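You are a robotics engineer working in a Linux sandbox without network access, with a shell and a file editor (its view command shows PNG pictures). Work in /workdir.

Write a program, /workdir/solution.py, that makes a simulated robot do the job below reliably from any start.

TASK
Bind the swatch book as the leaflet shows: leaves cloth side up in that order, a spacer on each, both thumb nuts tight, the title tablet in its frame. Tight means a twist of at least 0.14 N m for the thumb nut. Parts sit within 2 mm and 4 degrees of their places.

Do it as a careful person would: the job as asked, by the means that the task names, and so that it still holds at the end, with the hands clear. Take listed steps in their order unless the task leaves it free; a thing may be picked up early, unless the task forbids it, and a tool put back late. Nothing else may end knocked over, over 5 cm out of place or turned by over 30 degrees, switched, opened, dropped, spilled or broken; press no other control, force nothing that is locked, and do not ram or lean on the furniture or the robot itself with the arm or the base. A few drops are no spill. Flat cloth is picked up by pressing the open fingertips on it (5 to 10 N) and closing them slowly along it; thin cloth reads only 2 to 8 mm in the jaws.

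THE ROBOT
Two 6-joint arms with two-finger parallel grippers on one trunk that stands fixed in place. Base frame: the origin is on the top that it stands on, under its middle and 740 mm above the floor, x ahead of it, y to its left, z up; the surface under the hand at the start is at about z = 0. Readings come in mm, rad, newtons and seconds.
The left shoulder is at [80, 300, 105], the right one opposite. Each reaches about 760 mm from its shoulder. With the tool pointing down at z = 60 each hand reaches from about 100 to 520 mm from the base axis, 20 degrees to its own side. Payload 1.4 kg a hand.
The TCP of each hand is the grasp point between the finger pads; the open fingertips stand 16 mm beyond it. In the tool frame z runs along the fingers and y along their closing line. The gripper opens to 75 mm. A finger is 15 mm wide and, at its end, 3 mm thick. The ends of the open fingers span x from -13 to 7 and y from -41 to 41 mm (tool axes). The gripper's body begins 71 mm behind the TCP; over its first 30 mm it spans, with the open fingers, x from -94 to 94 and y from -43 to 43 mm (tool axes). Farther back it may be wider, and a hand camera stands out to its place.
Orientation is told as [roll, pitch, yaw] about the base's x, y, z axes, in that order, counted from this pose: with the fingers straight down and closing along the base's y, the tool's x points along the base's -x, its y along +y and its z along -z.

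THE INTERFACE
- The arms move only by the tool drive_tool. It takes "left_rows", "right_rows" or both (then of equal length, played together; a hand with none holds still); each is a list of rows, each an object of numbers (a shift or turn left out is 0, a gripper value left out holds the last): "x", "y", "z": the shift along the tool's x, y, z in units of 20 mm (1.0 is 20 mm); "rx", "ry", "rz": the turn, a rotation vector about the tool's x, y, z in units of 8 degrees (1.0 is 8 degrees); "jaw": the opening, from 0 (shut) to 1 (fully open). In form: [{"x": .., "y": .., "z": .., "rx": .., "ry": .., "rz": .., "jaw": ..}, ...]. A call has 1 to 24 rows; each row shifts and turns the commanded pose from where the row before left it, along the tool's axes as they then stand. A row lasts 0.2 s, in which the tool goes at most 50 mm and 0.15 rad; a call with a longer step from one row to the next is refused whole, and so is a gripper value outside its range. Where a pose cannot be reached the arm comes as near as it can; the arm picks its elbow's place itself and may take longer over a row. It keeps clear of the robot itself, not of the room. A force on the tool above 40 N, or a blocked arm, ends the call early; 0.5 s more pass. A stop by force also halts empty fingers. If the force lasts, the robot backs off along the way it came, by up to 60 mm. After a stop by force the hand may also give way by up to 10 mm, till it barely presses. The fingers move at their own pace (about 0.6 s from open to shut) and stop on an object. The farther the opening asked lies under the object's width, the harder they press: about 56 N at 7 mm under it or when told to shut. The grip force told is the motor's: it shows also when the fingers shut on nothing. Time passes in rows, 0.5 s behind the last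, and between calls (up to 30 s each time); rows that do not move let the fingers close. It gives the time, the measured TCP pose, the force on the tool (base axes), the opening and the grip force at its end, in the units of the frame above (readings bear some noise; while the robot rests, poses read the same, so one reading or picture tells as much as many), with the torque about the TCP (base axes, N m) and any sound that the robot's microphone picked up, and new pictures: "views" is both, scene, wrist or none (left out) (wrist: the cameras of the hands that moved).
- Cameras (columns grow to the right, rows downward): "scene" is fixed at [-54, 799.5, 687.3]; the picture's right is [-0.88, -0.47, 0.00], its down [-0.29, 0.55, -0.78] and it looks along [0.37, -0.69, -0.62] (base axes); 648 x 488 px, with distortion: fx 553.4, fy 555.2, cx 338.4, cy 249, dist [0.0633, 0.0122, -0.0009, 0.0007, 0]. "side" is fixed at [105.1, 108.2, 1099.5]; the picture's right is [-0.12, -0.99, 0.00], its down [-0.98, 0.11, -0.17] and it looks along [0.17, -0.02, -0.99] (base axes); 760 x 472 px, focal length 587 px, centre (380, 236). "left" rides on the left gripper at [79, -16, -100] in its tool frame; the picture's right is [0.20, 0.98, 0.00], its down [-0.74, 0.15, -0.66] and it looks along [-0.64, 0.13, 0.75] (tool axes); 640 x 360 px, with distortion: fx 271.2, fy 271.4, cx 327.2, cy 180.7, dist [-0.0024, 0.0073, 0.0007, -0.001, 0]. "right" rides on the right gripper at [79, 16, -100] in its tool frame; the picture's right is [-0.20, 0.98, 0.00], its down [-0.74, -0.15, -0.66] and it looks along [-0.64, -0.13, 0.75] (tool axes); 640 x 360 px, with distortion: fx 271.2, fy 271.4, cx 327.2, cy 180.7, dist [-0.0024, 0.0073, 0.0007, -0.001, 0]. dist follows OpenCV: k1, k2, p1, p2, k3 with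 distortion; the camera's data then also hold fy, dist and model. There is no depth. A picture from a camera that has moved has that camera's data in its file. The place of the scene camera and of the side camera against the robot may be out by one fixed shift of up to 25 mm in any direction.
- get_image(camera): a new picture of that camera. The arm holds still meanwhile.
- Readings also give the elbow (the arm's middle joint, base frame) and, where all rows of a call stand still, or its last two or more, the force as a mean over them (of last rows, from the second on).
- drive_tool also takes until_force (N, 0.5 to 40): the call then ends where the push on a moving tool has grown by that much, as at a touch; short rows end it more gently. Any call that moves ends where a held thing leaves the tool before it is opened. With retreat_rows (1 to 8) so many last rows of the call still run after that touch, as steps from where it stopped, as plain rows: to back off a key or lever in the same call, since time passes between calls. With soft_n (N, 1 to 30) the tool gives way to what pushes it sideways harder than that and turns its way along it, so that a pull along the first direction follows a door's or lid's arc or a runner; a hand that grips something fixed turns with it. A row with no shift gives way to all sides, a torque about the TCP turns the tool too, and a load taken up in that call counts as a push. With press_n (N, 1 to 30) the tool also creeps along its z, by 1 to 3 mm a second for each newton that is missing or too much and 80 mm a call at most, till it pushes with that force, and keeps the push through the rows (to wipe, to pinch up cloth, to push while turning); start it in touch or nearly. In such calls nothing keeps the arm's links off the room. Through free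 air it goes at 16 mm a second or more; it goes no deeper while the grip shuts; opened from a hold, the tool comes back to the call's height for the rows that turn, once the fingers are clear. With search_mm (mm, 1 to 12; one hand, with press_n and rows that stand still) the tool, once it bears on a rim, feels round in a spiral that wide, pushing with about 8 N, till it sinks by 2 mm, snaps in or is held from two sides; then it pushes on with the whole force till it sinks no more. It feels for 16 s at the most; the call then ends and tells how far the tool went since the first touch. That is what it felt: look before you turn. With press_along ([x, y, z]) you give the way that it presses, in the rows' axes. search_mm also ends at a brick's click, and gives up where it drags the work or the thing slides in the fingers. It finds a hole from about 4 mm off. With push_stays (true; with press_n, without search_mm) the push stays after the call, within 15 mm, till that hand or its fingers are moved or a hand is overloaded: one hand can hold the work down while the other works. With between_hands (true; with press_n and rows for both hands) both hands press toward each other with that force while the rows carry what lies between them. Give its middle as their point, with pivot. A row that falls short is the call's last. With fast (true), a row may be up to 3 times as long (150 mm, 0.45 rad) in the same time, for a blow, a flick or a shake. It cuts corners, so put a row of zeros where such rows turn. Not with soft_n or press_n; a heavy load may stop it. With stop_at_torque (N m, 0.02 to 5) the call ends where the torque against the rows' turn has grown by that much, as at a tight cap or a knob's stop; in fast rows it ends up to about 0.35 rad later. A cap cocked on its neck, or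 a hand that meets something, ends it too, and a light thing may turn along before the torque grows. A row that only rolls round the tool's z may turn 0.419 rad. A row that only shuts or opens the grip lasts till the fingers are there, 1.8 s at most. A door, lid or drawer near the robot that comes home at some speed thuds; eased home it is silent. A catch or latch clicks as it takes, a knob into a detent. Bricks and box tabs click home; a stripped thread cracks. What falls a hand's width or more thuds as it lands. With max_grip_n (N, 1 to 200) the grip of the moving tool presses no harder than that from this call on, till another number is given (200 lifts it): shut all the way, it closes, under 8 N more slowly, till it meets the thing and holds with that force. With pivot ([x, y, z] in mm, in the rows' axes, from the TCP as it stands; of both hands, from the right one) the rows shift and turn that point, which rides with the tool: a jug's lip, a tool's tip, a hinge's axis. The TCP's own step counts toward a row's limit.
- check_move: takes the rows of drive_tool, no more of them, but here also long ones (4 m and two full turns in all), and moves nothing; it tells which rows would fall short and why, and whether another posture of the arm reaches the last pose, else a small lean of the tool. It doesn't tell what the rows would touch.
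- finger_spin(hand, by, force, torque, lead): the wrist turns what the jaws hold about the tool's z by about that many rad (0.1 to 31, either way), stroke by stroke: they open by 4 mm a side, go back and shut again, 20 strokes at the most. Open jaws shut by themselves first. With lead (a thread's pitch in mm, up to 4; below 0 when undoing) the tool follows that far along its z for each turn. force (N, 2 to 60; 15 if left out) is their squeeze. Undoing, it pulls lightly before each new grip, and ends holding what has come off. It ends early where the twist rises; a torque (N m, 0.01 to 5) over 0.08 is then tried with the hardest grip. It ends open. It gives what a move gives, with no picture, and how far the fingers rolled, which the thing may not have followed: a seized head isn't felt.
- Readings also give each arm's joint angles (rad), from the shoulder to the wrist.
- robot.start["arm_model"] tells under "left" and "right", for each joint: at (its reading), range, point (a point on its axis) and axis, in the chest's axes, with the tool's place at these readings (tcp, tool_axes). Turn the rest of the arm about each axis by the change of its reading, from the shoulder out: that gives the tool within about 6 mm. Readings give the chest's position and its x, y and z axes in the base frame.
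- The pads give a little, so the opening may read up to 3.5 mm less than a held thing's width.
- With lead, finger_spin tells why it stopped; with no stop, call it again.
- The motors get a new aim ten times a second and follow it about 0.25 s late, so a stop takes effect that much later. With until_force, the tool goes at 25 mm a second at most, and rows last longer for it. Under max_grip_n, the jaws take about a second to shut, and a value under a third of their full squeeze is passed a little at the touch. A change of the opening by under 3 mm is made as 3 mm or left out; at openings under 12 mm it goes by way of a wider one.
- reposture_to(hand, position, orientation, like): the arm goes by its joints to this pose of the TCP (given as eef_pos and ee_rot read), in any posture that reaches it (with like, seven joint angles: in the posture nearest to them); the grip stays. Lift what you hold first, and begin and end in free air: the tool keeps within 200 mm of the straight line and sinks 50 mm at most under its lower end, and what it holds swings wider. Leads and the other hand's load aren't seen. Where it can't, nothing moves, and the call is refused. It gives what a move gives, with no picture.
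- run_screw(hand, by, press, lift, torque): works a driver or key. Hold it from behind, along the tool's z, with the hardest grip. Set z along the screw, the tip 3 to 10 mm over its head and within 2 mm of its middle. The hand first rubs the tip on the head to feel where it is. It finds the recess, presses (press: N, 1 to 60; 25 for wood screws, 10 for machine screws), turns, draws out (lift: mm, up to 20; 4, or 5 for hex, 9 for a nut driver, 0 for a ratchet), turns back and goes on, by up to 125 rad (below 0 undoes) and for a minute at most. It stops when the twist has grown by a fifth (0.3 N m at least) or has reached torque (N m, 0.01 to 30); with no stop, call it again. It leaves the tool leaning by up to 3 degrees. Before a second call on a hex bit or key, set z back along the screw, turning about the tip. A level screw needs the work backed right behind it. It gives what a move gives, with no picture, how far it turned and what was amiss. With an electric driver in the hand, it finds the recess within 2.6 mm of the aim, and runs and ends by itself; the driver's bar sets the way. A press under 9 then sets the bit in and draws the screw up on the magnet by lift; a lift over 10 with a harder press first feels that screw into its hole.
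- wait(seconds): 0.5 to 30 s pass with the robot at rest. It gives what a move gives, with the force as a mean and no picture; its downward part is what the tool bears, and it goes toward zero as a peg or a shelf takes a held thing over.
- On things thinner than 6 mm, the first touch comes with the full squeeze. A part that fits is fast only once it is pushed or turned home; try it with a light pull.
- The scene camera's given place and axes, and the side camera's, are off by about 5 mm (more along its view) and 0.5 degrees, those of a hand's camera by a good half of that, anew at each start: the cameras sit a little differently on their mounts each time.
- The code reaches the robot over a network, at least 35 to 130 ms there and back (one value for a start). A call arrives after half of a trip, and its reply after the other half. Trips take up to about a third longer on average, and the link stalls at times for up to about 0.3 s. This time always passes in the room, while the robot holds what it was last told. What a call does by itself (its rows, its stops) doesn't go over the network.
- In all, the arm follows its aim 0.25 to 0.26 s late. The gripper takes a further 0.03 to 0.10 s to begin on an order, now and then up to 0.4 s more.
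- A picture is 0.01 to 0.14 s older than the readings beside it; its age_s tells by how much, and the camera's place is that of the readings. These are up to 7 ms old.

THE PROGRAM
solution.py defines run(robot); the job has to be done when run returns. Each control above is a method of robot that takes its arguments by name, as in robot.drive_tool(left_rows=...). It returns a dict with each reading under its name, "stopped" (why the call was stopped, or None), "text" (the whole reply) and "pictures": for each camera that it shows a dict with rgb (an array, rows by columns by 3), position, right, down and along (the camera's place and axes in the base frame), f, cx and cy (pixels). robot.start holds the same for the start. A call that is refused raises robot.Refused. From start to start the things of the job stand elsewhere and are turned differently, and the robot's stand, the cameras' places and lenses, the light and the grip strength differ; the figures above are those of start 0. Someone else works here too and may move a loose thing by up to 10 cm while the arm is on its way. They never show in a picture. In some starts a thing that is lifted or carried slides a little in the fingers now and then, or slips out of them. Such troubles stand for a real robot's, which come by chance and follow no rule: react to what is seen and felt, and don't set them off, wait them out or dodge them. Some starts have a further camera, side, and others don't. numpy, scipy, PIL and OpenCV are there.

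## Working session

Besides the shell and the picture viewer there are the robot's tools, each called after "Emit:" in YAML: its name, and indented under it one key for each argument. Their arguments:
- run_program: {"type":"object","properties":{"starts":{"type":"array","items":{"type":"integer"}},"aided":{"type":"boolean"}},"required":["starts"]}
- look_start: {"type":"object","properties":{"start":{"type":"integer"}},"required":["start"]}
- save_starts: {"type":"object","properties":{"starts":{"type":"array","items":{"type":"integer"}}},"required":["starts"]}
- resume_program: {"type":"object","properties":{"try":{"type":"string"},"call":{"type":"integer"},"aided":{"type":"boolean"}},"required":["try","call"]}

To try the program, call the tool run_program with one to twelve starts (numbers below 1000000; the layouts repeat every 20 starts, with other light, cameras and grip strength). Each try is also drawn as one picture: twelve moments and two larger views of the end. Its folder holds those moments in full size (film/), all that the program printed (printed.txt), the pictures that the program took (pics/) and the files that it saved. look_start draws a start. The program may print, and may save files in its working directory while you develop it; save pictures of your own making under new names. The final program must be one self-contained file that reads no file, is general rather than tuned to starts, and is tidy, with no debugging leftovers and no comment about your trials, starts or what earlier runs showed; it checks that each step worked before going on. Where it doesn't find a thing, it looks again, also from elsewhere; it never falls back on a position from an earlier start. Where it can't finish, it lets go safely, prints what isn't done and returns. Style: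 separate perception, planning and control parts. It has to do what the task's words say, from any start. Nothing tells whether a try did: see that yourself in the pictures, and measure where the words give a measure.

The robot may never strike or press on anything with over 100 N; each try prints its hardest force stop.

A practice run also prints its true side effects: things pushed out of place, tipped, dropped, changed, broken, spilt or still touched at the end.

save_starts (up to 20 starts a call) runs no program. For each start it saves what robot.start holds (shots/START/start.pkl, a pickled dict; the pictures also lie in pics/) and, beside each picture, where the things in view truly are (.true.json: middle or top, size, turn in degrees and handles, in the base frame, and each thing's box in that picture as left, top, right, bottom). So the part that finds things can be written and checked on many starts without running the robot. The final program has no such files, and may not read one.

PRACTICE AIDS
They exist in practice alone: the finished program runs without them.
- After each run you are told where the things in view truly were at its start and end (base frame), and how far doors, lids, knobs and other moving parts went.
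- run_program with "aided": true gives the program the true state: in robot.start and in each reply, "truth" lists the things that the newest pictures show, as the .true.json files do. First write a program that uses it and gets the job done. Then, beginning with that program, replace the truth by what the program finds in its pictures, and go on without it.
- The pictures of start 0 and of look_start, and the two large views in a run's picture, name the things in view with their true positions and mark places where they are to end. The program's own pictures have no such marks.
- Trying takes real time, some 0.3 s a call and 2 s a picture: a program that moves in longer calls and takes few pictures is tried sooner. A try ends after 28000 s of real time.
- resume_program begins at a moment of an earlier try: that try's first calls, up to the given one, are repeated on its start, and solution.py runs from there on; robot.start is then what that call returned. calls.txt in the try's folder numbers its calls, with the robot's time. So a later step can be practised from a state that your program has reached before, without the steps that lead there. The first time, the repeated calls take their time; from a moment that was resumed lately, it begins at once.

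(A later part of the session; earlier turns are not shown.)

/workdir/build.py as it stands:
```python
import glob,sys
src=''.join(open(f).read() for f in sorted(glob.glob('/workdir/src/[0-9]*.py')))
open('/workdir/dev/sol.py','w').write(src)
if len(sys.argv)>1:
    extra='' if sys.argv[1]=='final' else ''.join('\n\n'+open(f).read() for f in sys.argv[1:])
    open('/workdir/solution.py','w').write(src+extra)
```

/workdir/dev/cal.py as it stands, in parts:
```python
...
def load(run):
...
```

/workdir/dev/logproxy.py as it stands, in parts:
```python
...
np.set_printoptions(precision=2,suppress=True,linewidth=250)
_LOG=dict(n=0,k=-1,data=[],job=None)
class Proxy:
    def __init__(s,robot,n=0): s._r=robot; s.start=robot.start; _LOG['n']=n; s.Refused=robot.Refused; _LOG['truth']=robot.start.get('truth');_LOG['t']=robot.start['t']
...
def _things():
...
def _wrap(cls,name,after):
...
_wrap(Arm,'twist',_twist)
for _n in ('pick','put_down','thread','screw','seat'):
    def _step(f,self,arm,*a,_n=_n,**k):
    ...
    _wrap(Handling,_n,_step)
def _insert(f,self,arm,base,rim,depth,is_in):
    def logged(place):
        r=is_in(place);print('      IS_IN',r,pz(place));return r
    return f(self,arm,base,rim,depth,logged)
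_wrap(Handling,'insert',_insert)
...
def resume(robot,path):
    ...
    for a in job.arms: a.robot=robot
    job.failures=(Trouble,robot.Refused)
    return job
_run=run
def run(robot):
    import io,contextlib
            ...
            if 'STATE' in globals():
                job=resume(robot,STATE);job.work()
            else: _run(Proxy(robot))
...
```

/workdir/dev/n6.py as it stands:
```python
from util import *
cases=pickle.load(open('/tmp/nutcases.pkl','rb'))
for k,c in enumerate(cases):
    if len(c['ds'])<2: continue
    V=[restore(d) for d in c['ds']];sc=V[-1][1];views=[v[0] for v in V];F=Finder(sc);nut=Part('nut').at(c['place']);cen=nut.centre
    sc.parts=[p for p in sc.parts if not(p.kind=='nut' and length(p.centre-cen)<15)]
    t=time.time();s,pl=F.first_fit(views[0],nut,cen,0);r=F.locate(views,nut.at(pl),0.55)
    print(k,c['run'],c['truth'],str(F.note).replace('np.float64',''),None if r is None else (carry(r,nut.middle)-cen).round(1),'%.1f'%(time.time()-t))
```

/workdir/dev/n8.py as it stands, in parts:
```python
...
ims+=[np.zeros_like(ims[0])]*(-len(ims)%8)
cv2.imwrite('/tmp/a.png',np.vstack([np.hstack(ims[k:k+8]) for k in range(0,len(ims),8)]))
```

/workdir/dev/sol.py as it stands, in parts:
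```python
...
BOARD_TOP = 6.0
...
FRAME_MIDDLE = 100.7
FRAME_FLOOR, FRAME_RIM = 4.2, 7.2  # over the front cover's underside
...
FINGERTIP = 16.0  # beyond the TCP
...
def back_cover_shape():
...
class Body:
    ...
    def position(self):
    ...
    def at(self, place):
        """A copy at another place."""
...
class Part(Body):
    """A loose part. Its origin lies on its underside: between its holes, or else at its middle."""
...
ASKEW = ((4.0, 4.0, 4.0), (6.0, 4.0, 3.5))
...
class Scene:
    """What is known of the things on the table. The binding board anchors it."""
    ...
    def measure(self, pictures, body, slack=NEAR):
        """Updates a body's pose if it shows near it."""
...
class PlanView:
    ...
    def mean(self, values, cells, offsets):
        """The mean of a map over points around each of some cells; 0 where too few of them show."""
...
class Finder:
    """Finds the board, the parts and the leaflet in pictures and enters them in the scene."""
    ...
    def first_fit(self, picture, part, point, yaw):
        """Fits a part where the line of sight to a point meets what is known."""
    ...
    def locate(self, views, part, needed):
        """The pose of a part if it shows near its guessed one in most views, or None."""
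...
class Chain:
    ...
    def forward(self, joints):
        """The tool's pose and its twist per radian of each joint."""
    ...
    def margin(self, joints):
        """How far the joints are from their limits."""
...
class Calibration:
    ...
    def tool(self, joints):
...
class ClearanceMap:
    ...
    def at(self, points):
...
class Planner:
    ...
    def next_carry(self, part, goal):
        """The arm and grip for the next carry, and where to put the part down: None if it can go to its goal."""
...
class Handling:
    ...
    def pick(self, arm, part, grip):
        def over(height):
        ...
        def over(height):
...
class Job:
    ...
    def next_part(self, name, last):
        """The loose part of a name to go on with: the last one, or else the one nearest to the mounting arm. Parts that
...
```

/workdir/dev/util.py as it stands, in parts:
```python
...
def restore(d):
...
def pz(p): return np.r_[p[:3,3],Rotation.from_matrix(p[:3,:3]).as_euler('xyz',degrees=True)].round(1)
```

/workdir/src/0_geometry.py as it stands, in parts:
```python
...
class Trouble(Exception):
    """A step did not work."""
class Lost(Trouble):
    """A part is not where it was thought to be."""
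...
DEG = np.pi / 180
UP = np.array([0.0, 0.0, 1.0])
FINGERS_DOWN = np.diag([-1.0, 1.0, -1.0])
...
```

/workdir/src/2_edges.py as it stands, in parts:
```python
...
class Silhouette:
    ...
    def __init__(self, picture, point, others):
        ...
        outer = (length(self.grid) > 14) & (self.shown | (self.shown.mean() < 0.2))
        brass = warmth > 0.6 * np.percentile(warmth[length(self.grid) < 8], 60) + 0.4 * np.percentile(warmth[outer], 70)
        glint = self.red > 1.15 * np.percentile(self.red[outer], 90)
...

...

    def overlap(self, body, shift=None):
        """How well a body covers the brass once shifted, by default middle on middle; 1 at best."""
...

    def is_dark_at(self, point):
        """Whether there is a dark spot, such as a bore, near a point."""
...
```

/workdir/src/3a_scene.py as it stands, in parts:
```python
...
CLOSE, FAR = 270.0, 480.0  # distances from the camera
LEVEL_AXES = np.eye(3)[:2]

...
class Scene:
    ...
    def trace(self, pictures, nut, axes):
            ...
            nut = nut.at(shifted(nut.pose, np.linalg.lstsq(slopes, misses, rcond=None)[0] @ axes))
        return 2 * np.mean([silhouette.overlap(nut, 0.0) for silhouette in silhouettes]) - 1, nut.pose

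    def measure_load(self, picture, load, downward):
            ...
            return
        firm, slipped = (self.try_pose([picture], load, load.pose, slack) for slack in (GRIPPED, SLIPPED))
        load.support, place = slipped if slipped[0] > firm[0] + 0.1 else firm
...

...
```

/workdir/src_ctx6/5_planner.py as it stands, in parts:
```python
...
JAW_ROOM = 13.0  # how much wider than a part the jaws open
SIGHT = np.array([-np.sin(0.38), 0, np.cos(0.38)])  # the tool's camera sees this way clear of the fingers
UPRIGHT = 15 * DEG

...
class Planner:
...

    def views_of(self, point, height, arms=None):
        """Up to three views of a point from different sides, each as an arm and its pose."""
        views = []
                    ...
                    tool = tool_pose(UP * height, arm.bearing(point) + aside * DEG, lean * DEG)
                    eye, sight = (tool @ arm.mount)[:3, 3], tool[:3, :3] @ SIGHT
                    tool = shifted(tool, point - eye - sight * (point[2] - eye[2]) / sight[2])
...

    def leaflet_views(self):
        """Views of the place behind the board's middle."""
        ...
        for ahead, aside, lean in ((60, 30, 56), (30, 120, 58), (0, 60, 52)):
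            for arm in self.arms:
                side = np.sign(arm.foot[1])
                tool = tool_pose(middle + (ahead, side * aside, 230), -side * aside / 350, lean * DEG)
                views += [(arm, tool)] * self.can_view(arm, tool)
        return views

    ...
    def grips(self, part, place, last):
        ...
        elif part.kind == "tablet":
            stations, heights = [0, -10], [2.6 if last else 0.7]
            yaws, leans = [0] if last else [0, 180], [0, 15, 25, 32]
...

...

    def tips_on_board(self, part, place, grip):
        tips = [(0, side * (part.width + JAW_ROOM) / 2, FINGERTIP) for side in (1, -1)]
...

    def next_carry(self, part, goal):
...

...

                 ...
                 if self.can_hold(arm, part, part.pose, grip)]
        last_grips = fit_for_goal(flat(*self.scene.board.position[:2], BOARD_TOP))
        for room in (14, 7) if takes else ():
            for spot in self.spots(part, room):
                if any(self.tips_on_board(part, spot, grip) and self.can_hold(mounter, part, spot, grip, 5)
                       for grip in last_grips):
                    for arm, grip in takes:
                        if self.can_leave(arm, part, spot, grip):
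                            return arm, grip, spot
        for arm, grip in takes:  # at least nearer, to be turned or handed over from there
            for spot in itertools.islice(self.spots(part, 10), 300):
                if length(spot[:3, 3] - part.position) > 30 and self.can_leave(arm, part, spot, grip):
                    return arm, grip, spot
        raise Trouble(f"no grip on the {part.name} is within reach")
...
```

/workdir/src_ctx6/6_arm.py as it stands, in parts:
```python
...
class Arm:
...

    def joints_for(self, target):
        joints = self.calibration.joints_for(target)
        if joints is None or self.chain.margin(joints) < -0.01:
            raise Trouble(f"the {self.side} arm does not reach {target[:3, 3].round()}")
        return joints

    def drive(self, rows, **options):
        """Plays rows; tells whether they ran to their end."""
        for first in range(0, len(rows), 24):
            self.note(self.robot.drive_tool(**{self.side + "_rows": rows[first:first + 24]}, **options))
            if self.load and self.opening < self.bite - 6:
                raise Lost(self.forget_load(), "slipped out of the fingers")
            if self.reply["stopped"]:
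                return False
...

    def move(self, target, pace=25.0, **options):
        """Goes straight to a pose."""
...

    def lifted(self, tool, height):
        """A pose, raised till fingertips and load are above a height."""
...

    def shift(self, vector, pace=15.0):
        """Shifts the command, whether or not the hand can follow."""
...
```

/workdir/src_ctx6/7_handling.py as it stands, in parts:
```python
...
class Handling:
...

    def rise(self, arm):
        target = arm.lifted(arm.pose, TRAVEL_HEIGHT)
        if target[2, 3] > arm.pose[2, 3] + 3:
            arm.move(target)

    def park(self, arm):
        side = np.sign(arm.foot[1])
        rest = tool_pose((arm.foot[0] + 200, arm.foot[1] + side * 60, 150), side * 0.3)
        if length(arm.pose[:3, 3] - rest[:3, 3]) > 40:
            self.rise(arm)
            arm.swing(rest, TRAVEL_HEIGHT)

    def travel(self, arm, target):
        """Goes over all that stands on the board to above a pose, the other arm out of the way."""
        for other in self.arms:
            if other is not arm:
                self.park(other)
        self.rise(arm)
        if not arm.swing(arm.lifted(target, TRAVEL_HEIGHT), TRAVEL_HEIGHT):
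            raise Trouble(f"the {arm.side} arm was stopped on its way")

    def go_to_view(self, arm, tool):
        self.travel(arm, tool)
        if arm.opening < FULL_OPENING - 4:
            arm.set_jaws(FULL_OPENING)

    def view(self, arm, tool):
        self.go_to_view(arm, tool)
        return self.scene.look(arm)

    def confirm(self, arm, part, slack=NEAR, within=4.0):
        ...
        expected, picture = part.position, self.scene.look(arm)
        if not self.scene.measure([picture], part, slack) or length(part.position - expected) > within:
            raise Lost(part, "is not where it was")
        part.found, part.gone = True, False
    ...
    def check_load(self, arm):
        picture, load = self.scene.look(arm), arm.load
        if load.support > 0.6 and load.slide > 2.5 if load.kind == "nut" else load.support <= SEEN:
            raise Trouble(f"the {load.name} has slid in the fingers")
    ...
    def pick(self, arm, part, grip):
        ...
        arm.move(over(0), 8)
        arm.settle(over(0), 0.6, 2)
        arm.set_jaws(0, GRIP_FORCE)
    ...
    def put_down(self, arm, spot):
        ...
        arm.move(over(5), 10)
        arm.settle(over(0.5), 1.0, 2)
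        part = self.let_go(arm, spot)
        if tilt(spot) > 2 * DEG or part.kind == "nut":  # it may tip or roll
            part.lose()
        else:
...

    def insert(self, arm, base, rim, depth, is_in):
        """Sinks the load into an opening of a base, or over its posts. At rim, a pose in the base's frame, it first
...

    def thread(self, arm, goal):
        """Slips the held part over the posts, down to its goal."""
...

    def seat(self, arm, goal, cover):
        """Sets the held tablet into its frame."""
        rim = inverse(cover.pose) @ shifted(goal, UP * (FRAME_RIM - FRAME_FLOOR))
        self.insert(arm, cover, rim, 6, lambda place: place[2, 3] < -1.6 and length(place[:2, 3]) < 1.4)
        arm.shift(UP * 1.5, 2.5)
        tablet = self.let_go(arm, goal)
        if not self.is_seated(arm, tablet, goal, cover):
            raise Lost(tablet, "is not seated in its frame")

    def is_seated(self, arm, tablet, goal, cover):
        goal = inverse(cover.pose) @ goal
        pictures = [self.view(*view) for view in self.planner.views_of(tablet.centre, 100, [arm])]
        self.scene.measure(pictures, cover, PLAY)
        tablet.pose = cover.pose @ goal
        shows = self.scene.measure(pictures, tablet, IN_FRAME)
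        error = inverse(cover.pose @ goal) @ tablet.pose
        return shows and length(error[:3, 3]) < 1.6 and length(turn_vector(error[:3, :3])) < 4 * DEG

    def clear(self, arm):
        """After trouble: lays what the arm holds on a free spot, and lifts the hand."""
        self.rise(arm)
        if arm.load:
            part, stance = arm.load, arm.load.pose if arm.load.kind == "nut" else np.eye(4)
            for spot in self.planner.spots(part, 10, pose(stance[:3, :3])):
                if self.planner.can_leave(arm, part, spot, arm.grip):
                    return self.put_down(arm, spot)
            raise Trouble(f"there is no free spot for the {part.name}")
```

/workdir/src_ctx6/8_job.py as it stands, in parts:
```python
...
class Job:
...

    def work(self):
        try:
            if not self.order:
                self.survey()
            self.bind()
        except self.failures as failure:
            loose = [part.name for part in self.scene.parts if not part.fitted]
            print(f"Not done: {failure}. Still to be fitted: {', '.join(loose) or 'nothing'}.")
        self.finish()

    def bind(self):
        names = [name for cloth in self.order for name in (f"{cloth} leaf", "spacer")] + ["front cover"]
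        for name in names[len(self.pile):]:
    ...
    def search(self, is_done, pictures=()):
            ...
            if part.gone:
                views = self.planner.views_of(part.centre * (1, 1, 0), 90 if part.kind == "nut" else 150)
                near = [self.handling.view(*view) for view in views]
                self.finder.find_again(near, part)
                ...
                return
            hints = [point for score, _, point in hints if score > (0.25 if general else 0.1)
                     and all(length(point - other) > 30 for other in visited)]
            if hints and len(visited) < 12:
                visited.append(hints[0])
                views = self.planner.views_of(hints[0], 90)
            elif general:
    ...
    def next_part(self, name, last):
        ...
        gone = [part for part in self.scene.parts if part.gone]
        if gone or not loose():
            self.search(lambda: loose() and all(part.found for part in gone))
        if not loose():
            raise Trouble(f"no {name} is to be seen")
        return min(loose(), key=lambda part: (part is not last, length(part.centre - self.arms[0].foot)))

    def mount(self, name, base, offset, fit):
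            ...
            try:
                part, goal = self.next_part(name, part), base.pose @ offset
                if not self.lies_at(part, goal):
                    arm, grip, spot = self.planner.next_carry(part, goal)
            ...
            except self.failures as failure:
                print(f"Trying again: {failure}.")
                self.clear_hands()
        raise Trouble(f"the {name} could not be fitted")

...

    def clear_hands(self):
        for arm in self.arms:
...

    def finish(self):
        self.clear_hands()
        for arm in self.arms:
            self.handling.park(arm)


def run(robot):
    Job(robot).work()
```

```bash
cd /workdir && python - <<'EOF'
p='src/2_edges.py';s=open(p).read()
old=s[s.index('    def overlap(self'):s.index('    def is_dark_at')]
new='''    def overlap(self, body):
        """How well a body covers the brass once their middles are laid together: 1 at best, less if little shows."""
        drawn = self.draw([body], self.miss(body))
        return np.minimum(drawn, self.mask).sum() / max(np.maximum(drawn, self.mask).sum(), 200 / self.CELL ** 2)

'''
s=s.replace(old,new);open(p,'w').write(s)
p='src/3a_scene.py';s=open(p).read()
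old=s[s.index('        return 2 * np.mean([silh'):s.index('        firm, slipped')]
new='''        overlap = np.mean([silhouette.overlap(nut) for silhouette in silhouettes])
        return (2 * overlap - 1) * (np.abs(misses).mean() < 1.5), nut.pose

    def measure_nut(self, picture, nut, downward):
        """A held nut's distance from the camera hardly shows. A small offset is taken to lie across the line of
        sight, a large one to be a slide down the fingers."""
        sight = unit(nut.centre - picture.eye)
        nut.support, place = self.trace([picture], nut, unit(downward - sight * (downward @ sight))[None])
        nut.slide = length(place[:3, 3] - nut.position) * (nut.support > SEEN)
        if nut.slide > SLID:
            nut.pose = self.trace([picture], nut, downward[None])[1]
        elif nut.support > 0.8:
            nut.pose = place

    def measure_load(self, picture, load, downward):
        if load.kind == "nut":
            return self.measure_nut(picture, load, downward)
'''
s=s.replace(old,new)
s=s.replace('''LEVEL_AXES =''','''SLID = 2.8  # a nut that is this far from its place in the fingers has slid
LEVEL_AXES =''')
open(p,'w').write(s)

p='src/5_planner.py';s=open(p).read()
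old=s[s.index('        last_grips = fit_for_goal'):s.index('        for arm, grip in takes:  # at least')]
new='''        last_grips = fit_for_goal(flat(*self.scene.board.position[:2], BOARD_TOP))

        def suits_mounter(spot):
            return any(self.tips_on_board(part, spot, grip) and self.can_hold(mounter, part, spot, grip, 5)
                       for grip in last_grips)

        for room in (14, 7) if takes else ():
            spots = list(itertools.islice(filter(suits_mounter, self.spots(part, room)), 60))
            for (arm, grip), spot in itertools.product(takes, spots):
                if self.can_leave(arm, part, spot, grip):
                    return arm, grip, spot
'''
s=s.replace(old,new)
s=s.replace('''    def views_of(self, point, height, arms=None):
        """Up to three views of a point from different sides, each as an arm and its pose."""''','''    def views_of(self, point, height, arms=None, slant=0.38):
        """Up to three views of a point from different sides, each as an arm and its pose. The line of sight slants
        against the fingers; the more it does, the nearer it passes between them."""''')
s=s.replace("tool[:3, :3] @ SIGHT","tool[:3, :3] @ (-np.sin(slant), 0, np.cos(slant))")
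s=s.replace("SIGHT = np.array([-np.sin(0.38), 0, np.cos(0.38)])  # the tool's camera sees this way clear of the fingers\n","")
open(p,'w').write(s)
EOF
python build.py; cd dev; OMP_NUM_THREADS=1 python n6.py | awk '$1==12||$1==13||($1>=18&&$1<=22)||$1==32||$1==36||$1==37||$1==40'; cat u4.py
```

```text
12 022_start12 0.0 ([(0.86), (0.81)], 3, (0.91), 0) [ 0.6  2.  -2.2] 0.4
13 022_start12 90.0 ([(0.54), (0.5), (0.48)], 4, (0.67), 90) [ 1.6 -0.2 -0.4] 0.5
18 022_start12 None ([(0.53), 0.0], 3) None 0.2
19 022_start12 None ([(0.71), 0.0], 3) None 0.2
20 022_start12 None ([(1.0), (0.92)], 3, (0.8), 52) [22.7  8.2 -1.1] 0.3
21 022_start12 None ([(1.0), (0.87)], 3, (0.0), 0) None 0.3
22 022_start12 None ([(0.44), (0.34)], 3, (0.0), 90) None 0.4
32 022_start3 180.0 ([(0.92), (0.89)], 3, (0.93), 180) [-0.7  0.7  3. ] 0.5
36 022_start5 None ([(1.0), (0.52)], 2, (-1.0), 180) None 0.2
37 022_start5 None ([(0.8), (0.72)], 3, (0.27), 0) None 0.3
40 022_start58 0.0 ([(0.84), (0.76)], 3, (0.83), 0) [-0.2 -1.9  0.2] 0.3
from util import *
import json,glob
exec(open('/workdir/dev/stub.py').read())
def layout(i):
    th={}
    for f in glob.glob(f'/workdir/shots/{i}/pics/*.true.json'):
        for t in json.load(open(f))['things']: th[(t['name'],tuple(t['centre']))]=t
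    return [k[1][1] for k in th if k[0]=='binding board'][0],[k[1] for k in th if k[0]=='thumb nut']
def desc(place,grip):
    T=place@inverse(grip);loc=inverse(grip)
    return 'st%d yaw%d lean%d'%(loc[0,3],np.arctan2(-T[0,1],T[1,1])/DEG,np.arcsin(-T[2,0])/DEG)
def job(i):
    class R: start=pickle.load(open(f'/workdir/shots/{i}/start.pkl','rb'))
    by,nuts=layout(i);sc=Scene();fill_scene(sc,by,nuts);P=Planner(sc,[Arm(R,'left'),Arm(R,'right')]);out=['%d %s %s'%(i,by,nuts)]
    out.append('views %s %s leaflet %d'%([len(P.table_views(a,FIRST_VIEWS)) for a in P.arms],[len(P.table_views(a,FURTHER_VIEWS)) for a in P.arms],len(P.leaflet_views())))
    order=['red leaf','spacer','yellow leaf','spacer','green leaf','spacer','blue leaf','spacer','purple leaf','spacer','front cover','nut','nut','tablet'];h=4.5
    for name in order:
        p=min([p for p in sc.parts if p.name==name and not p.fitted],key=lambda p:length(p.centre-P.arms[0].foot))
        goal=shifted(sc.back_cover.pose,UP*h)
        if p.kind=='tablet': goal=goal@flat(100,0,0)
        s_='   %s [%d views]'%(name,len(P.views_of(p.centre,90)))
        for k in range(4):
            t=time.time()
            try: a,g,s=P.next_carry(p,goal)
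            except Trouble as e: s_+=' NONE '+str(e);break
            t=time.time()-t
            if V or t>2 or k>1: s_+=' | %s %s %s t%.1f'%(a.side,desc(p.pose,g),'' if s is None else ('->',s[:2,3].round().tolist(),round(heading(s)/DEG)),t)
            else: s_+=' '+a.side[0]
            if s is None: break
            p.pose=s
        p.pose=goal;p.fitted=True;h+=p.thickness
        out.append(s_)
    return ('\n' if V else ';').join(out)
V=os.environ.get('V')
if __name__=='__main__':
    from multiprocessing import Pool
    for r in Pool(2).imap(job,[int(x) for x in sys.argv[1:]] or range(20)): print(r.replace('   ','').replace(' [3 views]',''))
```

```bash
cd /workdir/dev && cat > n10.py <<'EOF'
from util import *
cases=pickle.load(open('/tmp/nutcases.pkl','rb'));ims=[]
for k in (13,32,12):
    c=cases[k];V=[restore(d) for d in c['ds']];sc=V[-1][1];views=[v[0] for v in V];F=Finder(sc);nut=Part('nut').at(c['place']);cen=nut.centre
    sc.parts=[p for p in sc.parts if not(p.kind=='nut' and length(p.centre-cen)<15)]
    s,pl=F.first_fit(views[0],nut,cen,0);r=F.locate(views,nut.at(pl),0.55);nut=nut.at(r);print(pz(r))
    for v in (views+views)[:4]:
        S=sc.silhouette(v,nut);m=S.draw([nut],S.miss(nut));im=np.hstack([np.dstack([np.clip((S.red/255)**.7*255,0,255)]*3),np.dstack([S.mask*255+(~S.shown)*80,m*255+(~S.shown)*80,m*255+(~S.shown)*80])]).astype(np.uint8);im=cv2.resize(im,None,fx=3,fy=3);cv2.putText(im,'%.2f %s'%(S.overlap(nut),S.miss(nut).round(1)),(0,10),0,.4,(0,0,255));ims.append(im)
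cv2.imwrite('/tmp/a.png',np.vstack([np.hstack(ims[k:k+4]) for k in range(0,len(ims),4)]))
EOF
OMP_NUM_THREADS=1 python n10.py
```

```text
[ 200.7  119.9   10.8 -180.    90.     0. ]
[ 575.3 -277.3   14.   180.     0.   180. ]
[443.3  -7.1   6.    0.    0.    0. ]<sys>:0: UserWarning: Gimbal lock detected. Setting third angle to zero since it is not possible to uniquely determine all angles.
```

View /tmp/a.png

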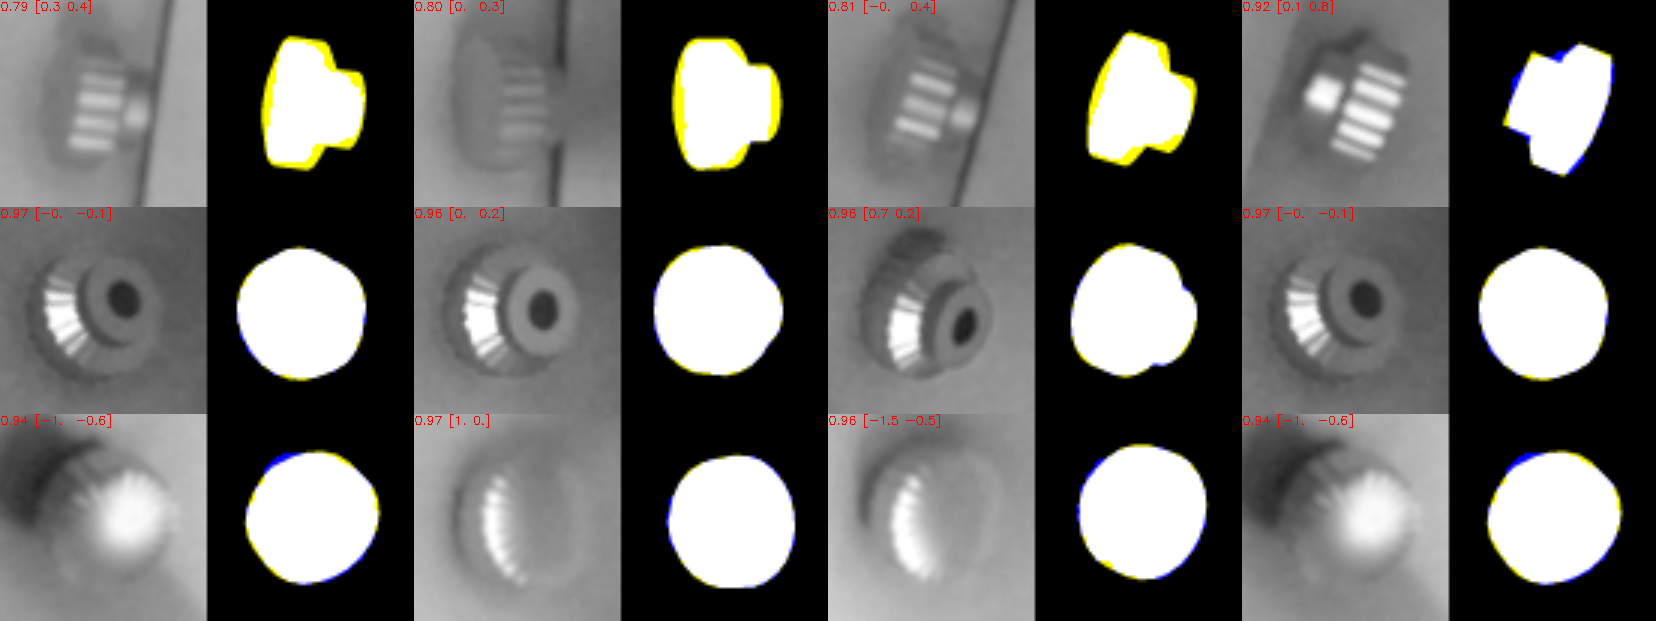

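```bash
cd /workdir && python - <<'EOF'
p='src/2_edges.py';s=open(p).read()
s=s.replace("0.4 * np.percentile(warmth[outer], 70)","0.4 * np.median(warmth[outer])");open(p,'w').write(s)
p='src/3a_scene.py';s=open(p).read()
s=s.replace("(2 * overlap - 1) * (np.abs","(1.5 * overlap - 0.5) * (np.abs").replace("elif nut.support > 0.8:","elif nut.support > 0.87:");open(p,'w').write(s)

p='src/6_arm.py';s=open(p).read()
old=s[s.index('    def joints_for(self, target):'):s.index('    def drive(')]
new='''    def joints_for(self, target):
        """Joint angles for a pose, or for one close to it if it lies just beyond a joint's limit."""
        joints = self.calibration.joints_for(target)
        if joints is None or self.chain.margin(joints) < -0.15:
            raise Trouble(f"the {self.side} arm does not reach {target[:3, 3].round()}")
        return np.clip(joints, *(self.chain.limits + (0.01, -0.01)).T)

    def miss(self, target):
        """How far the tool is from a pose: the larger of mm and degrees."""
        error = twist_between(self.pose, target)
        return max(length(error[:3]), length(error[3:]) / DEG)

'''
s=s.replace(old,new)
old=s[s.index('    def lifted(self'):s.index('    def shift(self')]
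new='''    def lowest(self, tool):
        """The least height of fingertips and load at a pose."""
        points = [(x, y, FINGERTIP) for x in (-13, 7) for y in (-41, 41)]
        points = np.vstack([points, carry(self.grip, self.load.skeleton)]) if self.load else points
        return carry(tool, points)[:, 2].min()

    def lifted(self, tool, height):
        """A pose, raised till fingertips and load are above a height."""
        return shifted(tool, UP * max(0.0, height - self.lowest(tool)))

    def raised(self, joints, height):
        """Joint angles with the shoulder turned up till fingertips and load are above a height."""
        joints = joints.copy()
        while self.lowest(self.calibration.tool(joints)) < height - 2 and joints[1] > self.chain.limits[1, 0] + 0.02:
            joints[1] -= 0.01
        return joints

    def swing(self, goal, height):
        """Goes to joint angles by turning all joints evenly, above a height."""
        count = int(np.abs(goal - self.joints).max() / 0.07) + 1
        path = [self.chain.forward(self.raised(joints, height))[0] for joints in np.linspace(self.joints, goal, count + 1)[1:]]
        return self.drive(rows_along([self.read_pose] + path, 45.0))

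    def settle(self, target, tolerance=1.0, tries=4):
        """Moves to a pose and corrects what the soft joints leave over."""
        for _ in range(tries):
            error = twist_between(self.pose, target)
            if max(length(error[:2]), abs(error[2]) / 2, length(error[3:]) / DEG) < tolerance:
                break
            self.move(target)

    def home_in(self, target):
        """Corrects the aim by ever smaller shares of what is left, as each stop scatters a little."""
        for share in (1.0, 0.7, 0.5, 0.4):
            self.move(nudged(self.pose, share * twist_between(self.pose, target)), 8)

'''
s=s.replace(old,new)
open(p,'w').write(s)
EOF
python build.py; cd dev; OMP_NUM_THREADS=1 python n6.py | awk '$1==12||$1==13||($1>=18&&$1<=22)||$1==32||$1==36||$1==37||$1==40';  OMP_NUM_THREADS=1 V=1 timeout 560 python u4.py 3 17 9 0 14 2>&1 | grep -v spacer | cut -c1-200
```

```text
12 022_start12 0.0 ([(0.86), (0.81)], 3, (0.93), 0) [ 0.5  2.  -2.2] 0.4
13 022_start12 90.0 ([(0.54), (0.5), (0.48)], 4, (0.83), 90) [ 1.4 -0.2 -0.4] 0.5
18 022_start12 None ([(0.53), 0.0], 3) None 0.2
19 022_start12 None ([(0.71), 0.0], 3) None 0.2
20 022_start12 None ([(1.0), (0.92)], 3, (0.89), 0) [22.7  9.  -3.5] 0.2
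21 022_start12 None ([(1.0), (0.87)], 3, (0.0), 0) None 0.4
22 022_start12 None ([(0.44), (0.34)], 3, (0.0), 90) None 0.4
32 022_start3 180.0 ([(0.92), (0.89)], 3, (0.95), 180) [-0.7  0.7  3. ] 0.4
36 022_start5 None ([(1.0), (0.52)], 2, (-0.5), 180) None 0.3
37 022_start5 None ([(0.8), (0.72)], 3, (0.33), 0) None 0.6
40 022_start58 0.0 ([(0.84), (0.76)], 3, (0.88), 0) [-0.2 -1.8  0.2] 0.4
3 40.0 [(467.0, 192.0, 13.0), (562.0, -287.0, 7.0)]
views [4, 4] [6, 6] leaflet 6
red leaf | right st60 yaw0 lean0 ('->', [407.0, 34.0], -80) t3.0 | left st-12 yaw-80 lean0  t0.0
yellow leaf | left st5 yaw0 lean0  t0.0
green leaf | right st60 yaw0 lean0 ('->', [407.0, 34.0], -80) t3.0 | left st-12 yaw-80 lean0  t0.0
blue leaf | left st5 yaw0 lean0  t0.0
purple leaf | left st5 yaw0 lean0  t0.0
front cover | right st60 yaw0 lean0 ('->', [226.0, -19.0], -60) t3.3 | left st5 yaw-60 lean0  t0.0
nut | left st0 yaw29 lean0  t0.0
nut | right st0 yaw0 lean20 ('->', [225.0, 2.0], -30) t0.9 | left st0 yaw-30 lean0  t0.0
tablet | left st0 yaw-90 lean0  t0.0
17 40.0 [(272.0, 125.0, 13.0), (226.0, -124.0, 13.0)]
views [4, 4] [6, 6] leaflet 6
red leaf | right st60 yaw0 lean0 ('->', [407.0, 34.0], -80) t4.8 | left st-12 yaw-80 lean0  t0.0
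yellow leaf | left st5 yaw0 lean0  t0.0
green leaf | right st60 yaw0 lean0 ('->', [407.0, 34.0], -80) t5.6 | left st-12 yaw-80 lean0  t0.0
blue leaf | left st5 yaw0 lean0  t0.0
purple leaf | left st5 yaw0 lean0  t0.0
front cover | right st60 yaw0 lean0 ('->', [413.0, 24.0], -80) t5.8 | left st4 yaw-80 lean12  t0.0
nut | left st0 yaw-149 lean0  t0.1
nut | left st0 yaw29 lean0  t0.0
tablet | left st0 yaw-90 lean0  t0.0
9 40.0 [(399.0, 41.0, 13.0), (408.0, -35.0, 13.0)]
views [4, 4] [6, 6] leaflet 6
red leaf | right st90 yaw0 lean0 ('->', [461.0, 22.0], -80) t5.1 | left st-12 yaw-80 lean12  t0.0
yellow leaf | left st5 yaw0 lean0  t0.0
green leaf | right st90 yaw0 lean0 ('->', [461.0, 22.0], -80) t5.1 | left st-12 yaw-80 lean12  t0.0
blue leaf | left st5 yaw0 lean0  t0.0
purple leaf | left st5 yaw0 lean0  t0.0
front cover | right st60 yaw0 lean0 ('->', [226.0, -19.0], -60) t3.4 | left st5 yaw-60 lean0  t0.0
nut | left st0 yaw29 lean0  t0.0
nut | right st0 yaw119 lean0 ('->', [225.0, 2.0], -90) t0.8 | left st0 yaw-90 lean0  t0.0
tablet | left st0 yaw-90 lean0  t0.0
0 90.0 [(472.0, 90.0, 13.0), (391.0, 118.0, 13.0)]
views [4, 4] [6, 6] leaflet 6
red leaf | right st30 yaw0 lean0 ('->', [227.0, 41.0], -60) t5.9 | left st5 yaw-60 lean0  t0.0
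yellow leaf | left st5 yaw0 lean0  t0.0
green leaf | right st30 yaw0 lean0 ('->', [227.0, 41.0], -60) t4.9 | left st5 yaw-60 lean0  t0.0
blue leaf | left st5 yaw0 lean0  t0.1
purple leaf | left st5 yaw0 lean0  t0.0
front cover | left st-13 yaw0 lean22  t0.1
nut | left st0 yaw0 lean0  t0.0
nut | left st0 yaw90 lean0  t0.0
tablet | left st0 yaw-90 lean0  t0.0
14 -10.0 [(317.0, 135.0, 13.0), (505.0, 96.0, 13.0)]
views [4, 4] [6, 6] leaflet 6
red leaf | right st60 yaw0 lean0 ('->', [239.0, -64.0], -80) t5.6 | left st5 yaw-80 lean0  t0.0
yellow leaf | left st5 yaw0 lean0  t0.0
green leaf | right st60 yaw0 lean0 ('->', [239.0, -64.0], -80) t6.0 | left st5 yaw-80 lean0  t0.0
blue leaf | left st5 yaw0 lean0  t0.0
purple leaf | left st5 yaw0 lean0  t0.0
front cover | right st60 yaw0 lean0 ('->', [239.0, -62.0], -80) t8.9 | left st5 yaw-80 lean0  t0.0
nut | left st0 yaw0 lean0  t0.0
nut | left st0 yaw0 lean20 ('->', [225.0, 6.0], -90) t0.8 | left st0 yaw-90 lean0  t0.0
tablet | left st0 yaw-90 lean14  t0.0
```

```bash
cd /workdir && python - <<'EOF'
p='src/5_planner.py';s=open(p).read()
old=s[s.index('            spots = list(itertools.islice(filter'):s.index('        for arm, grip in takes:  # at least')]
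new='''            spots = itertools.islice(filter(suits_mounter, self.spots(part, room)), 60)
            options = [(rank + 2000 * (1 + grip[2, 2]), arm, grip, spot)  # a leaning grip tilts the load on its way
                       for rank, spot in enumerate(spots) for arm, grip in takes]
            for _, arm, grip, spot in sorted(options, key=lambda option: option[0]):
                if self.can_leave(arm, part, spot, grip):
                    return arm, grip, spot
'''
s=s.replace(old,new)
s=s.replace("[2.6 if last else 0.7]","[3.0 if last else 0.7]")
s=s.replace('''    def tips_on_board(''','''    def refuge(self, arm):
        """A spot where an arm can leave its load: lying level if it can be, or else as the upright hand holds it."""
        part = arm.load
        level = pose(part.pose[:3, :3]) if part.kind == "nut" else np.eye(4)
        for room, stance in ((10, level), (10, pose(FINGERS_DOWN @ arm.grip[:3, :3])), (4, level)):
            for spot in itertools.islice(self.spots(part, room, stance), 2000):
                if self.can_leave(arm, part, spot, arm.grip):
                    return spot
        raise Trouble(f"there is no free spot for the {part.name}")

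    def tips_on_board(''')
open(p,'w').write(s)

p='src/7_handling.py';s=open(p).read()
old=s[s.index('    def rise(self'):s.index('    def go_to_view')]
new='''    def rise(self, arm):
        target = arm.lifted(arm.pose, TRAVEL_HEIGHT)
        if not arm.reaches(target, -0.1):
            arm.swing(arm.raised(arm.joints, TRAVEL_HEIGHT), 0)
        elif target[2, 3] > arm.pose[2, 3] + 3:
            arm.move(target)

    def park(self, arm):
        side = np.sign(arm.foot[1])
        rest = tool_pose((arm.foot[0] + 200, arm.foot[1] + side * 60, 150), side * 0.3)
        if length(arm.pose[:3, 3] - rest[:3, 3]) > 40:
            self.rise(arm)
            arm.swing(arm.joints_for(rest), TRAVEL_HEIGHT)

    def travel(self, arm, target):
        """Goes over all that stands on the board to above a pose, the other arm out of the way."""
        for other in self.arms:
            if other is not arm:
                self.park(other)
        self.rise(arm)
        goal = arm.raised(arm.joints_for(arm.lifted(target, TRAVEL_HEIGHT)), TRAVEL_HEIGHT)
        for _ in range(2):
            if not arm.swing(goal, TRAVEL_HEIGHT):
                break
            if arm.miss(arm.calibration.tool(goal)) < 25:
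                return
        raise Trouble(f"the {arm.side} arm did not get to {target[:3, 3].round()}")

'''
s=s.replace(old,new)
s=s.replace('''        if not self.scene.measure([picture], part, slack) or length(part.position - expected) > within:
''','''        shows = self.scene.measure([picture], part, slack) or self.scene.measure([picture], part, ASKEW)
        if not shows or length(part.position - expected) > within:
''')
s=s.replace('''        if load.support > 0.6 and load.slide > 2.5 if load.kind == "nut" else load.support <= SEEN:''','''        if load.slide > SLID if load.kind == "nut" else load.support <= SEEN:''')
s=s.replace('''        arm.settle(over(0.5), 1.0, 2)
''','''        arm.settle(over(0.5), 1.0, 2)
        if arm.miss(over(0.5)) > 10:
            raise Trouble(f"the {arm.load.name} did not get down to its spot")
''')
s=s.replace("arm.settle(over(0), 0.6, 2)","arm.settle(over(0), 0.4, 5) if part.kind == 'tablet' else arm.settle(over(0), 0.6, 2)")
old=s[s.index('    def insert(self'):s.index('    def thread(self')]
new='''    def insert(self, arm, base, rim, depth, is_in, slides=0):
        """Sinks the load into an opening of a base, or over its posts. At rim, a pose in the base's frame, it first
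        meets them. The arm pushes lightly to depth below that, may slide the load toward its aim, and tries again a
        little aside till is_in holds for the load's pose counted from the rim."""
        def over(height, aside=(0, 0)):
            return shifted(base.pose @ rim, UP * height) @ inverse(arm.grip) @ flat(*aside)

        def place():
            return inverse(base.pose @ rim) @ arm.load.pose

        def look():
            picture = self.check_load(arm)
            if arm.load.kind == "tablet":  # the front cover has some play on the posts
                self.scene.measure([picture], base, PLAY)

        self.travel(arm, over(0))
        look()
        arm.move(over(9))
        arm.settle(over(4), 1.2, 2)
        look()
        for aside in AIMS:
            arm.home_in(over(2.5, aside))
            stroke = place()[2, 3] + depth
            arm.shift(-UP * stroke, 2.5)
            look()
            for _ in range(slides):
                if not is_in(place()):
                    arm.move(nudged(arm.pose, twist_between(arm.pose, over(0, aside)) * (1, 1, 0, 0, 0, 1)))
            if is_in(place()):
                return
            arm.shift(UP * (stroke + 1), 5)
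        raise Trouble(f"the {arm.load.name} did not go in")

'''
s=s.replace(old,new)
old=s[s.index('    def seat(self'):]
new='''    def seat(self, arm, goal, cover):
        """Sets the held tablet into its frame."""
        rim = inverse(cover.pose) @ shifted(goal, UP * (FRAME_RIM - FRAME_FLOOR))
        self.insert(arm, cover, rim, 3, lambda place: np.abs(place[:2, 3]).max() < (1.0 if place[2, 3] < -1 else 0.5), 6)
        tablet, offset = self.let_go(arm, goal), inverse(cover.pose) @ goal
        for _ in range(3):
            error = self.seating_error(arm, tablet, cover, offset)
            if length(error[:3]) < 1.2 and length(error[3:]) < 2 * DEG:
                return
            if length(error[:2]) < 5:
                self.stir(arm, tablet)
        raise Lost(tablet, "is not seated in its frame")

    def seating_error(self, arm, tablet, cover, offset):
        pictures = [self.view(*view) for view in self.planner.views_of(tablet.centre, 100, [arm])]
        self.scene.measure(pictures, cover, PLAY)
        tablet.pose = cover.pose @ offset
        if not self.scene.measure(pictures, tablet, IN_FRAME):
            raise Lost(tablet, "is not at its frame")
        return twist_between(cover.pose @ offset, tablet.pose)

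    def stir(self, arm, tablet, press=3.0, radius=5.0):
        """Presses the shut fingertips lightly on a tablet that rests on its frame's rim, and rubs it round till it
        drops in."""
        top = carry(tablet.pose, UP * 5)
        touch = next(tool for tool in (tool_at_tips(top, heading(tablet.pose), lean * DEG) for lean in (0, 12, 24))
                     if arm.reaches(tool))
        self.travel(arm, touch)
        arm.set_jaws(0, 10)
        arm.move(shifted(touch, UP * 8))
        arm.home_in(shifted(touch, UP * 3))
        centre = shifted(touch, -UP * (press + 1.5))
        angles = np.linspace(0, 4 * np.pi, 25)
        arm.follow([centre] + [shifted(centre, radius * np.array([np.cos(a), np.sin(a), 0])) for a in angles] + [centre], 3)
        arm.shift(UP * 30)

    def clear(self, arm):
        """Lifts the hand, and lays what it still holds on a free spot."""
        self.rise(arm)
        if arm.load:
            self.put_down(arm, self.planner.refuge(arm))
'''
s=s.replace(old,new)
open(p,'w').write(s)

p='src/6_arm.py';s=open(p).read()
old=s[s.index('    def move(self'):s.index('    def lowest(')]
new='''    def follow(self, targets, pace):
        """Goes straight from pose to pose."""
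        goals = [self.chain.forward(self.joints_for(target))[0] for target in targets]
        return self.drive(rows_along([self.read_pose] + goals, pace) + [STILL])

    def move(self, target, pace=25.0):
        return self.follow([target], pace)

'''
s=s.replace(old,new);open(p,'w').write(s)

p='src/8_job.py';s=open(p).read()
old=s[s.index('    def work(self'):s.index('    def bind(self')]
new='''    def work(self):
        try:
            if not self.order:
                self.survey()
            self.bind()
        except Exception as failure:  # whatever it is, the hands have to come clear
            loose = [part.name for part in self.scene.parts if not part.fitted]
            print(f"Not done: {failure}. Still to be fitted: {', '.join(loose) or 'nothing'}.")
            if 'DEBUG' in globals(): __import__('traceback').print_exc(file=__import__('sys').stdout)
        self.finish()

'''
s=s.replace(old,new)
s=s.replace('''        if gone or not loose():
            self.search(lambda: loose() and all(part.found for part in gone))
        if not loose():
            raise Trouble(f"no {name} is to be seen")''','''        if gone or not loose():
            self.search(lambda: loose() and all(part.found for part in gone))
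        if not loose():
            self.search(loose)
        if not loose():
            raise LookupError(f"no {name} is to be seen")''')
s=s.replace('''            try:
                part, goal = self.next_part''','''            try:
                for arm in self.arms:
                    self.handling.clear(arm)
                part, goal = self.next_part''')
s=s.replace('''                print(f"Trying again: {failure}.")
                self.clear_hands()
''','''                print(f"Trying again: {failure}.")
''')
old=s[s.index('    def clear_hands'):s.index('def run(robot)')]
new='''    def finish(self):
        for step, arm in itertools.product((self.handling.clear, self.handling.park), self.arms):
            try:
                step(arm)
            except self.failures as failure:
                print(f"The {arm.side} hand did not come clear: {failure}.")


'''
s=s.replace(old,new)
s=s.replace('''                views = self.planner.views_of(part.centre * (1, 1, 0), 90 if part.kind == "nut" else 150)
''','''                views = self.planner.close_views(part.name, part.centre * (1, 1, 0))
''')
s=s.replace('''            hints = [point for score, _, point in hints if''','''            hints = [(name, point) for score, name, point in hints if''')
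s=s.replace('''                visited.append(hints[0])
                views = self.planner.views_of(hints[0], 90)''','''                visited.append(hints[0][1])
                views = self.planner.close_views(*hints[0])''')
open(p,'w').write(s)

p='src/5_planner.py';s=open(p).read()
s=s.replace('''    def leaflet_views(self):''','''    def close_views(self, name, point):
        """Views of a part of a name at a point. A nut's stance shows best from aslant."""
        return self.views_of(point, 90, slant=0.55) if name == "nut" else self.views_of(point, 120)

    def leaflet_views(self):''')
open(p,'w').write(s)

p='dev/logproxy.py';s=open(p).read()
s=s.replace("_LOG=dict(","DEBUG=1\n_LOG=dict(")
s=s.replace('''def _insert(f,self,arm,base,rim,depth,is_in):
    def logged(place):
        r=is_in(place);print('      IS_IN',r,pz(place));return r
    return f(self,arm,base,rim,depth,logged)''','''def _insert(f,self,arm,base,rim,depth,is_in,*a):
    last=[None]
    def logged(place):
        r=is_in(place)
        if last[0]!=_LOG['n']: print('      IS_IN',_LOG['n'],r,pz(place))
        last[0]=_LOG['n'];return r
    return f(self,arm,base,rim,depth,logged,*a)''')
s=s.replace("for _n in ('pick','put_down','thread','screw','seat'):","""def _serr(f,self,*a):
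    e=f(self,*a);print('      SEATING',_LOG['n'],e*[1,1,1,57.3,57.3,57.3]);return e
_wrap(Handling,'seating_error',_serr)
def _stir(f,self,arm,*a,**k):
    print(_LOG['n'],'== stir');return f(self,arm,*a,**k)
_wrap(Handling,'stir',_stir)
for _n in ('pick','put_down','thread','screw','seat'):""")
s=s.replace('''    job.failures=(Trouble,robot.Refused)
    return job''','''    job.failures=(Trouble,robot.Refused)
    sc=job.scene;sc.back_cover.shape=back_cover_shape();sc.fixtures[0].shape=Scene().fixtures[0].shape
    for p,q in zip(sc.parts,Scene().parts): p.shape,p.skeleton,p.middle=q.shape,q.skeleton,q.middle
    return job''')
s=s.replace("job=resume(robot,STATE);job.work()","job=resume(robot,STATE);EXPERIMENT(job) if 'EXPERIMENT' in globals() else job.work()")
open(p,'w').write(s)
EOF
grep -n "#### next \(tablet\|nut\)" runs/022_start{5,7,11,14,10}/log.txt | head -40 | cut -c1-100
```

```text
runs/022_start5/log.txt:387:583 #### next nut t 886.1 cpu 92
runs/022_start5/log.txt:446:695 #### next nut t 1074.0 cpu 96
runs/022_start5/log.txt:508:819 #### next tablet t 1276.3 cpu 102
runs/022_start5/log.txt:565:910 #### next tablet t 1420.2 cpu 111
runs/022_start5/log.txt:622:996 #### next tablet t 1547.2 cpu 118
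runs/022_start5/log.txt:679:1082 #### next tablet t 1674.9 cpu 126
runs/022_start5/log.txt:736:1164 #### next tablet t 1791.7 cpu 133
runs/022_start5/log.txt:793:1253 #### next tablet t 1926.8 cpu 141
runs/022_start5/log.txt:850:1339 #### next tablet t 2052.7 cpu 148
runs/022_start5/log.txt:907:1425 #### next tablet t 2178.7 cpu 155
runs/022_start5/log.txt:964:1509 #### next tablet t 2298.8 cpu 162
runs/022_start5/log.txt:1021:1591 #### next tablet t 2415.7 cpu 169
runs/022_start7/log.txt:345:556 #### next nut t 828.3 cpu 68
runs/022_start7/log.txt:410:681 #### next nut t 1028.0 cpu 72
runs/022_start7/log.txt:415:688 #### next nut t 1041.9 cpu 72
runs/022_start7/log.txt:460:749 #### next nut t 1335.6 cpu 262
runs/022_start7/log.txt:512:848 #### next tablet t 1509.2 cpu 268
runs/022_start7/log.txt:569:930 #### next tablet t 1626.9 cpu 277
runs/022_start7/log.txt:626:1019 #### next tablet t 1744.8 cpu 285
runs/022_start7/log.txt:683:1105 #### next tablet t 1864.8 cpu 294
runs/022_start7/log.txt:740:1194 #### next tablet t 1989.5 cpu 302
runs/022_start7/log.txt:797:1273 #### next tablet t 2098.7 cpu 311
runs/022_start7/log.txt:854:1354 #### next tablet t 2212.8 cpu 319
runs/022_start7/log.txt:911:1441 #### next tablet t 2326.4 cpu 326
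runs/022_start7/log.txt:968:1532 #### next tablet t 2455.6 cpu 334
runs/022_start7/log.txt:1025:1621 #### next tablet t 2585.7 cpu 342
runs/022_start11/log.txt:349:552 #### next nut t 815.8 cpu 80
runs/022_start11/log.txt:412:679 #### next nut t 1017.0 cpu 84
runs/022_start11/log.txt:424:703 #### next nut t 1052.8 cpu 86
runs/022_start11/log.txt:445:738 #### next nut t 1110.0 cpu 91
runs/022_start11/log.txt:466:771 #### next nut t 1163.9 cpu 96
runs/022_start11/log.txt:524:882 #### next tablet t 1346.2 cpu 103
runs/022_start11/log.txt:577:960 #### next tablet t 1467.2 cpu 207
runs/022_start11/log.txt:584:965 #### next tablet t 1502.0 cpu 304
runs/022_start11/log.txt:603:997 #### next tablet t 1584.3 cpu 310
runs/022_start11/log.txt:610:1004 #### next tablet t 1599.8 cpu 408
runs/022_start11/log.txt:625:1016 #### next tablet t 1651.2 cpu 505
runs/022_start11/log.txt:640:1028 #### next tablet t 1702.5 cpu 603
runs/022_start11/log.txt:655:1040 #### next tablet t 1753.8 cpu 701
runs/022_start11/log.txt:670:1052 #### next tablet t 1805.5 cpu 798
```

```bash
cd /workdir && cat > dev/e31.py <<'EOF'
STATE='/workdir/runs/022_start5/state_0819.pkl'
def EXPERIMENT(job):
    H,P,sc=job.handling,job.planner,job.scene;arm=job.arms[0];cover=job.pile[-1];offset=flat(FRAME_MIDDLE,0,FRAME_FLOOR)
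    tablet=[p for p in sc.parts if p.kind=='tablet'][0]
    def truth(): return [(t['centre'],t['yaw'],t['tilt']) for t in _things() if 'tablet' in t['name']]
    for case in [None,None,(1.6,1.6,0),(0,-1.8,0),(-2,0,0),(0,0,2.5),(-1.8,1.5,-2),None]:
        print('#### CASE',case)
        goal=cover.pose@offset
        a,grip,spot=P.next_carry(tablet,goal);H.pick(arm,tablet,grip)
        try:
            if case is None: H.seat(arm,goal,cover);print('RESULT seat',truth());continue
            over=lambda h:shifted(cover.pose@offset@flat(case[0],case[1],3,case[2]*DEG),UP*h)@inverse(arm.grip)
            H.travel(arm,over(0));arm.move(over(9));H.check_load(arm);arm.home_in(over(1));H.let_go(arm,goal)
            for k in range(3):
                e=H.seating_error(arm,tablet,cover,offset);print('RESULT',k,case,(e*[1,1,1,57.3,57.3,57.3]).round(1),truth())
                if length(e[:3])<1.2 and length(e[3:])<2*DEG: break
                if k<2: H.stir(arm,tablet)
        except Trouble as e:
            print('RESULT trouble',e);H.clear(arm);job.next_part('tablet',None)
    job.finish()
EOF
python build.py dev/logproxy.py dev/e31.py
```

```text
(no output)
```

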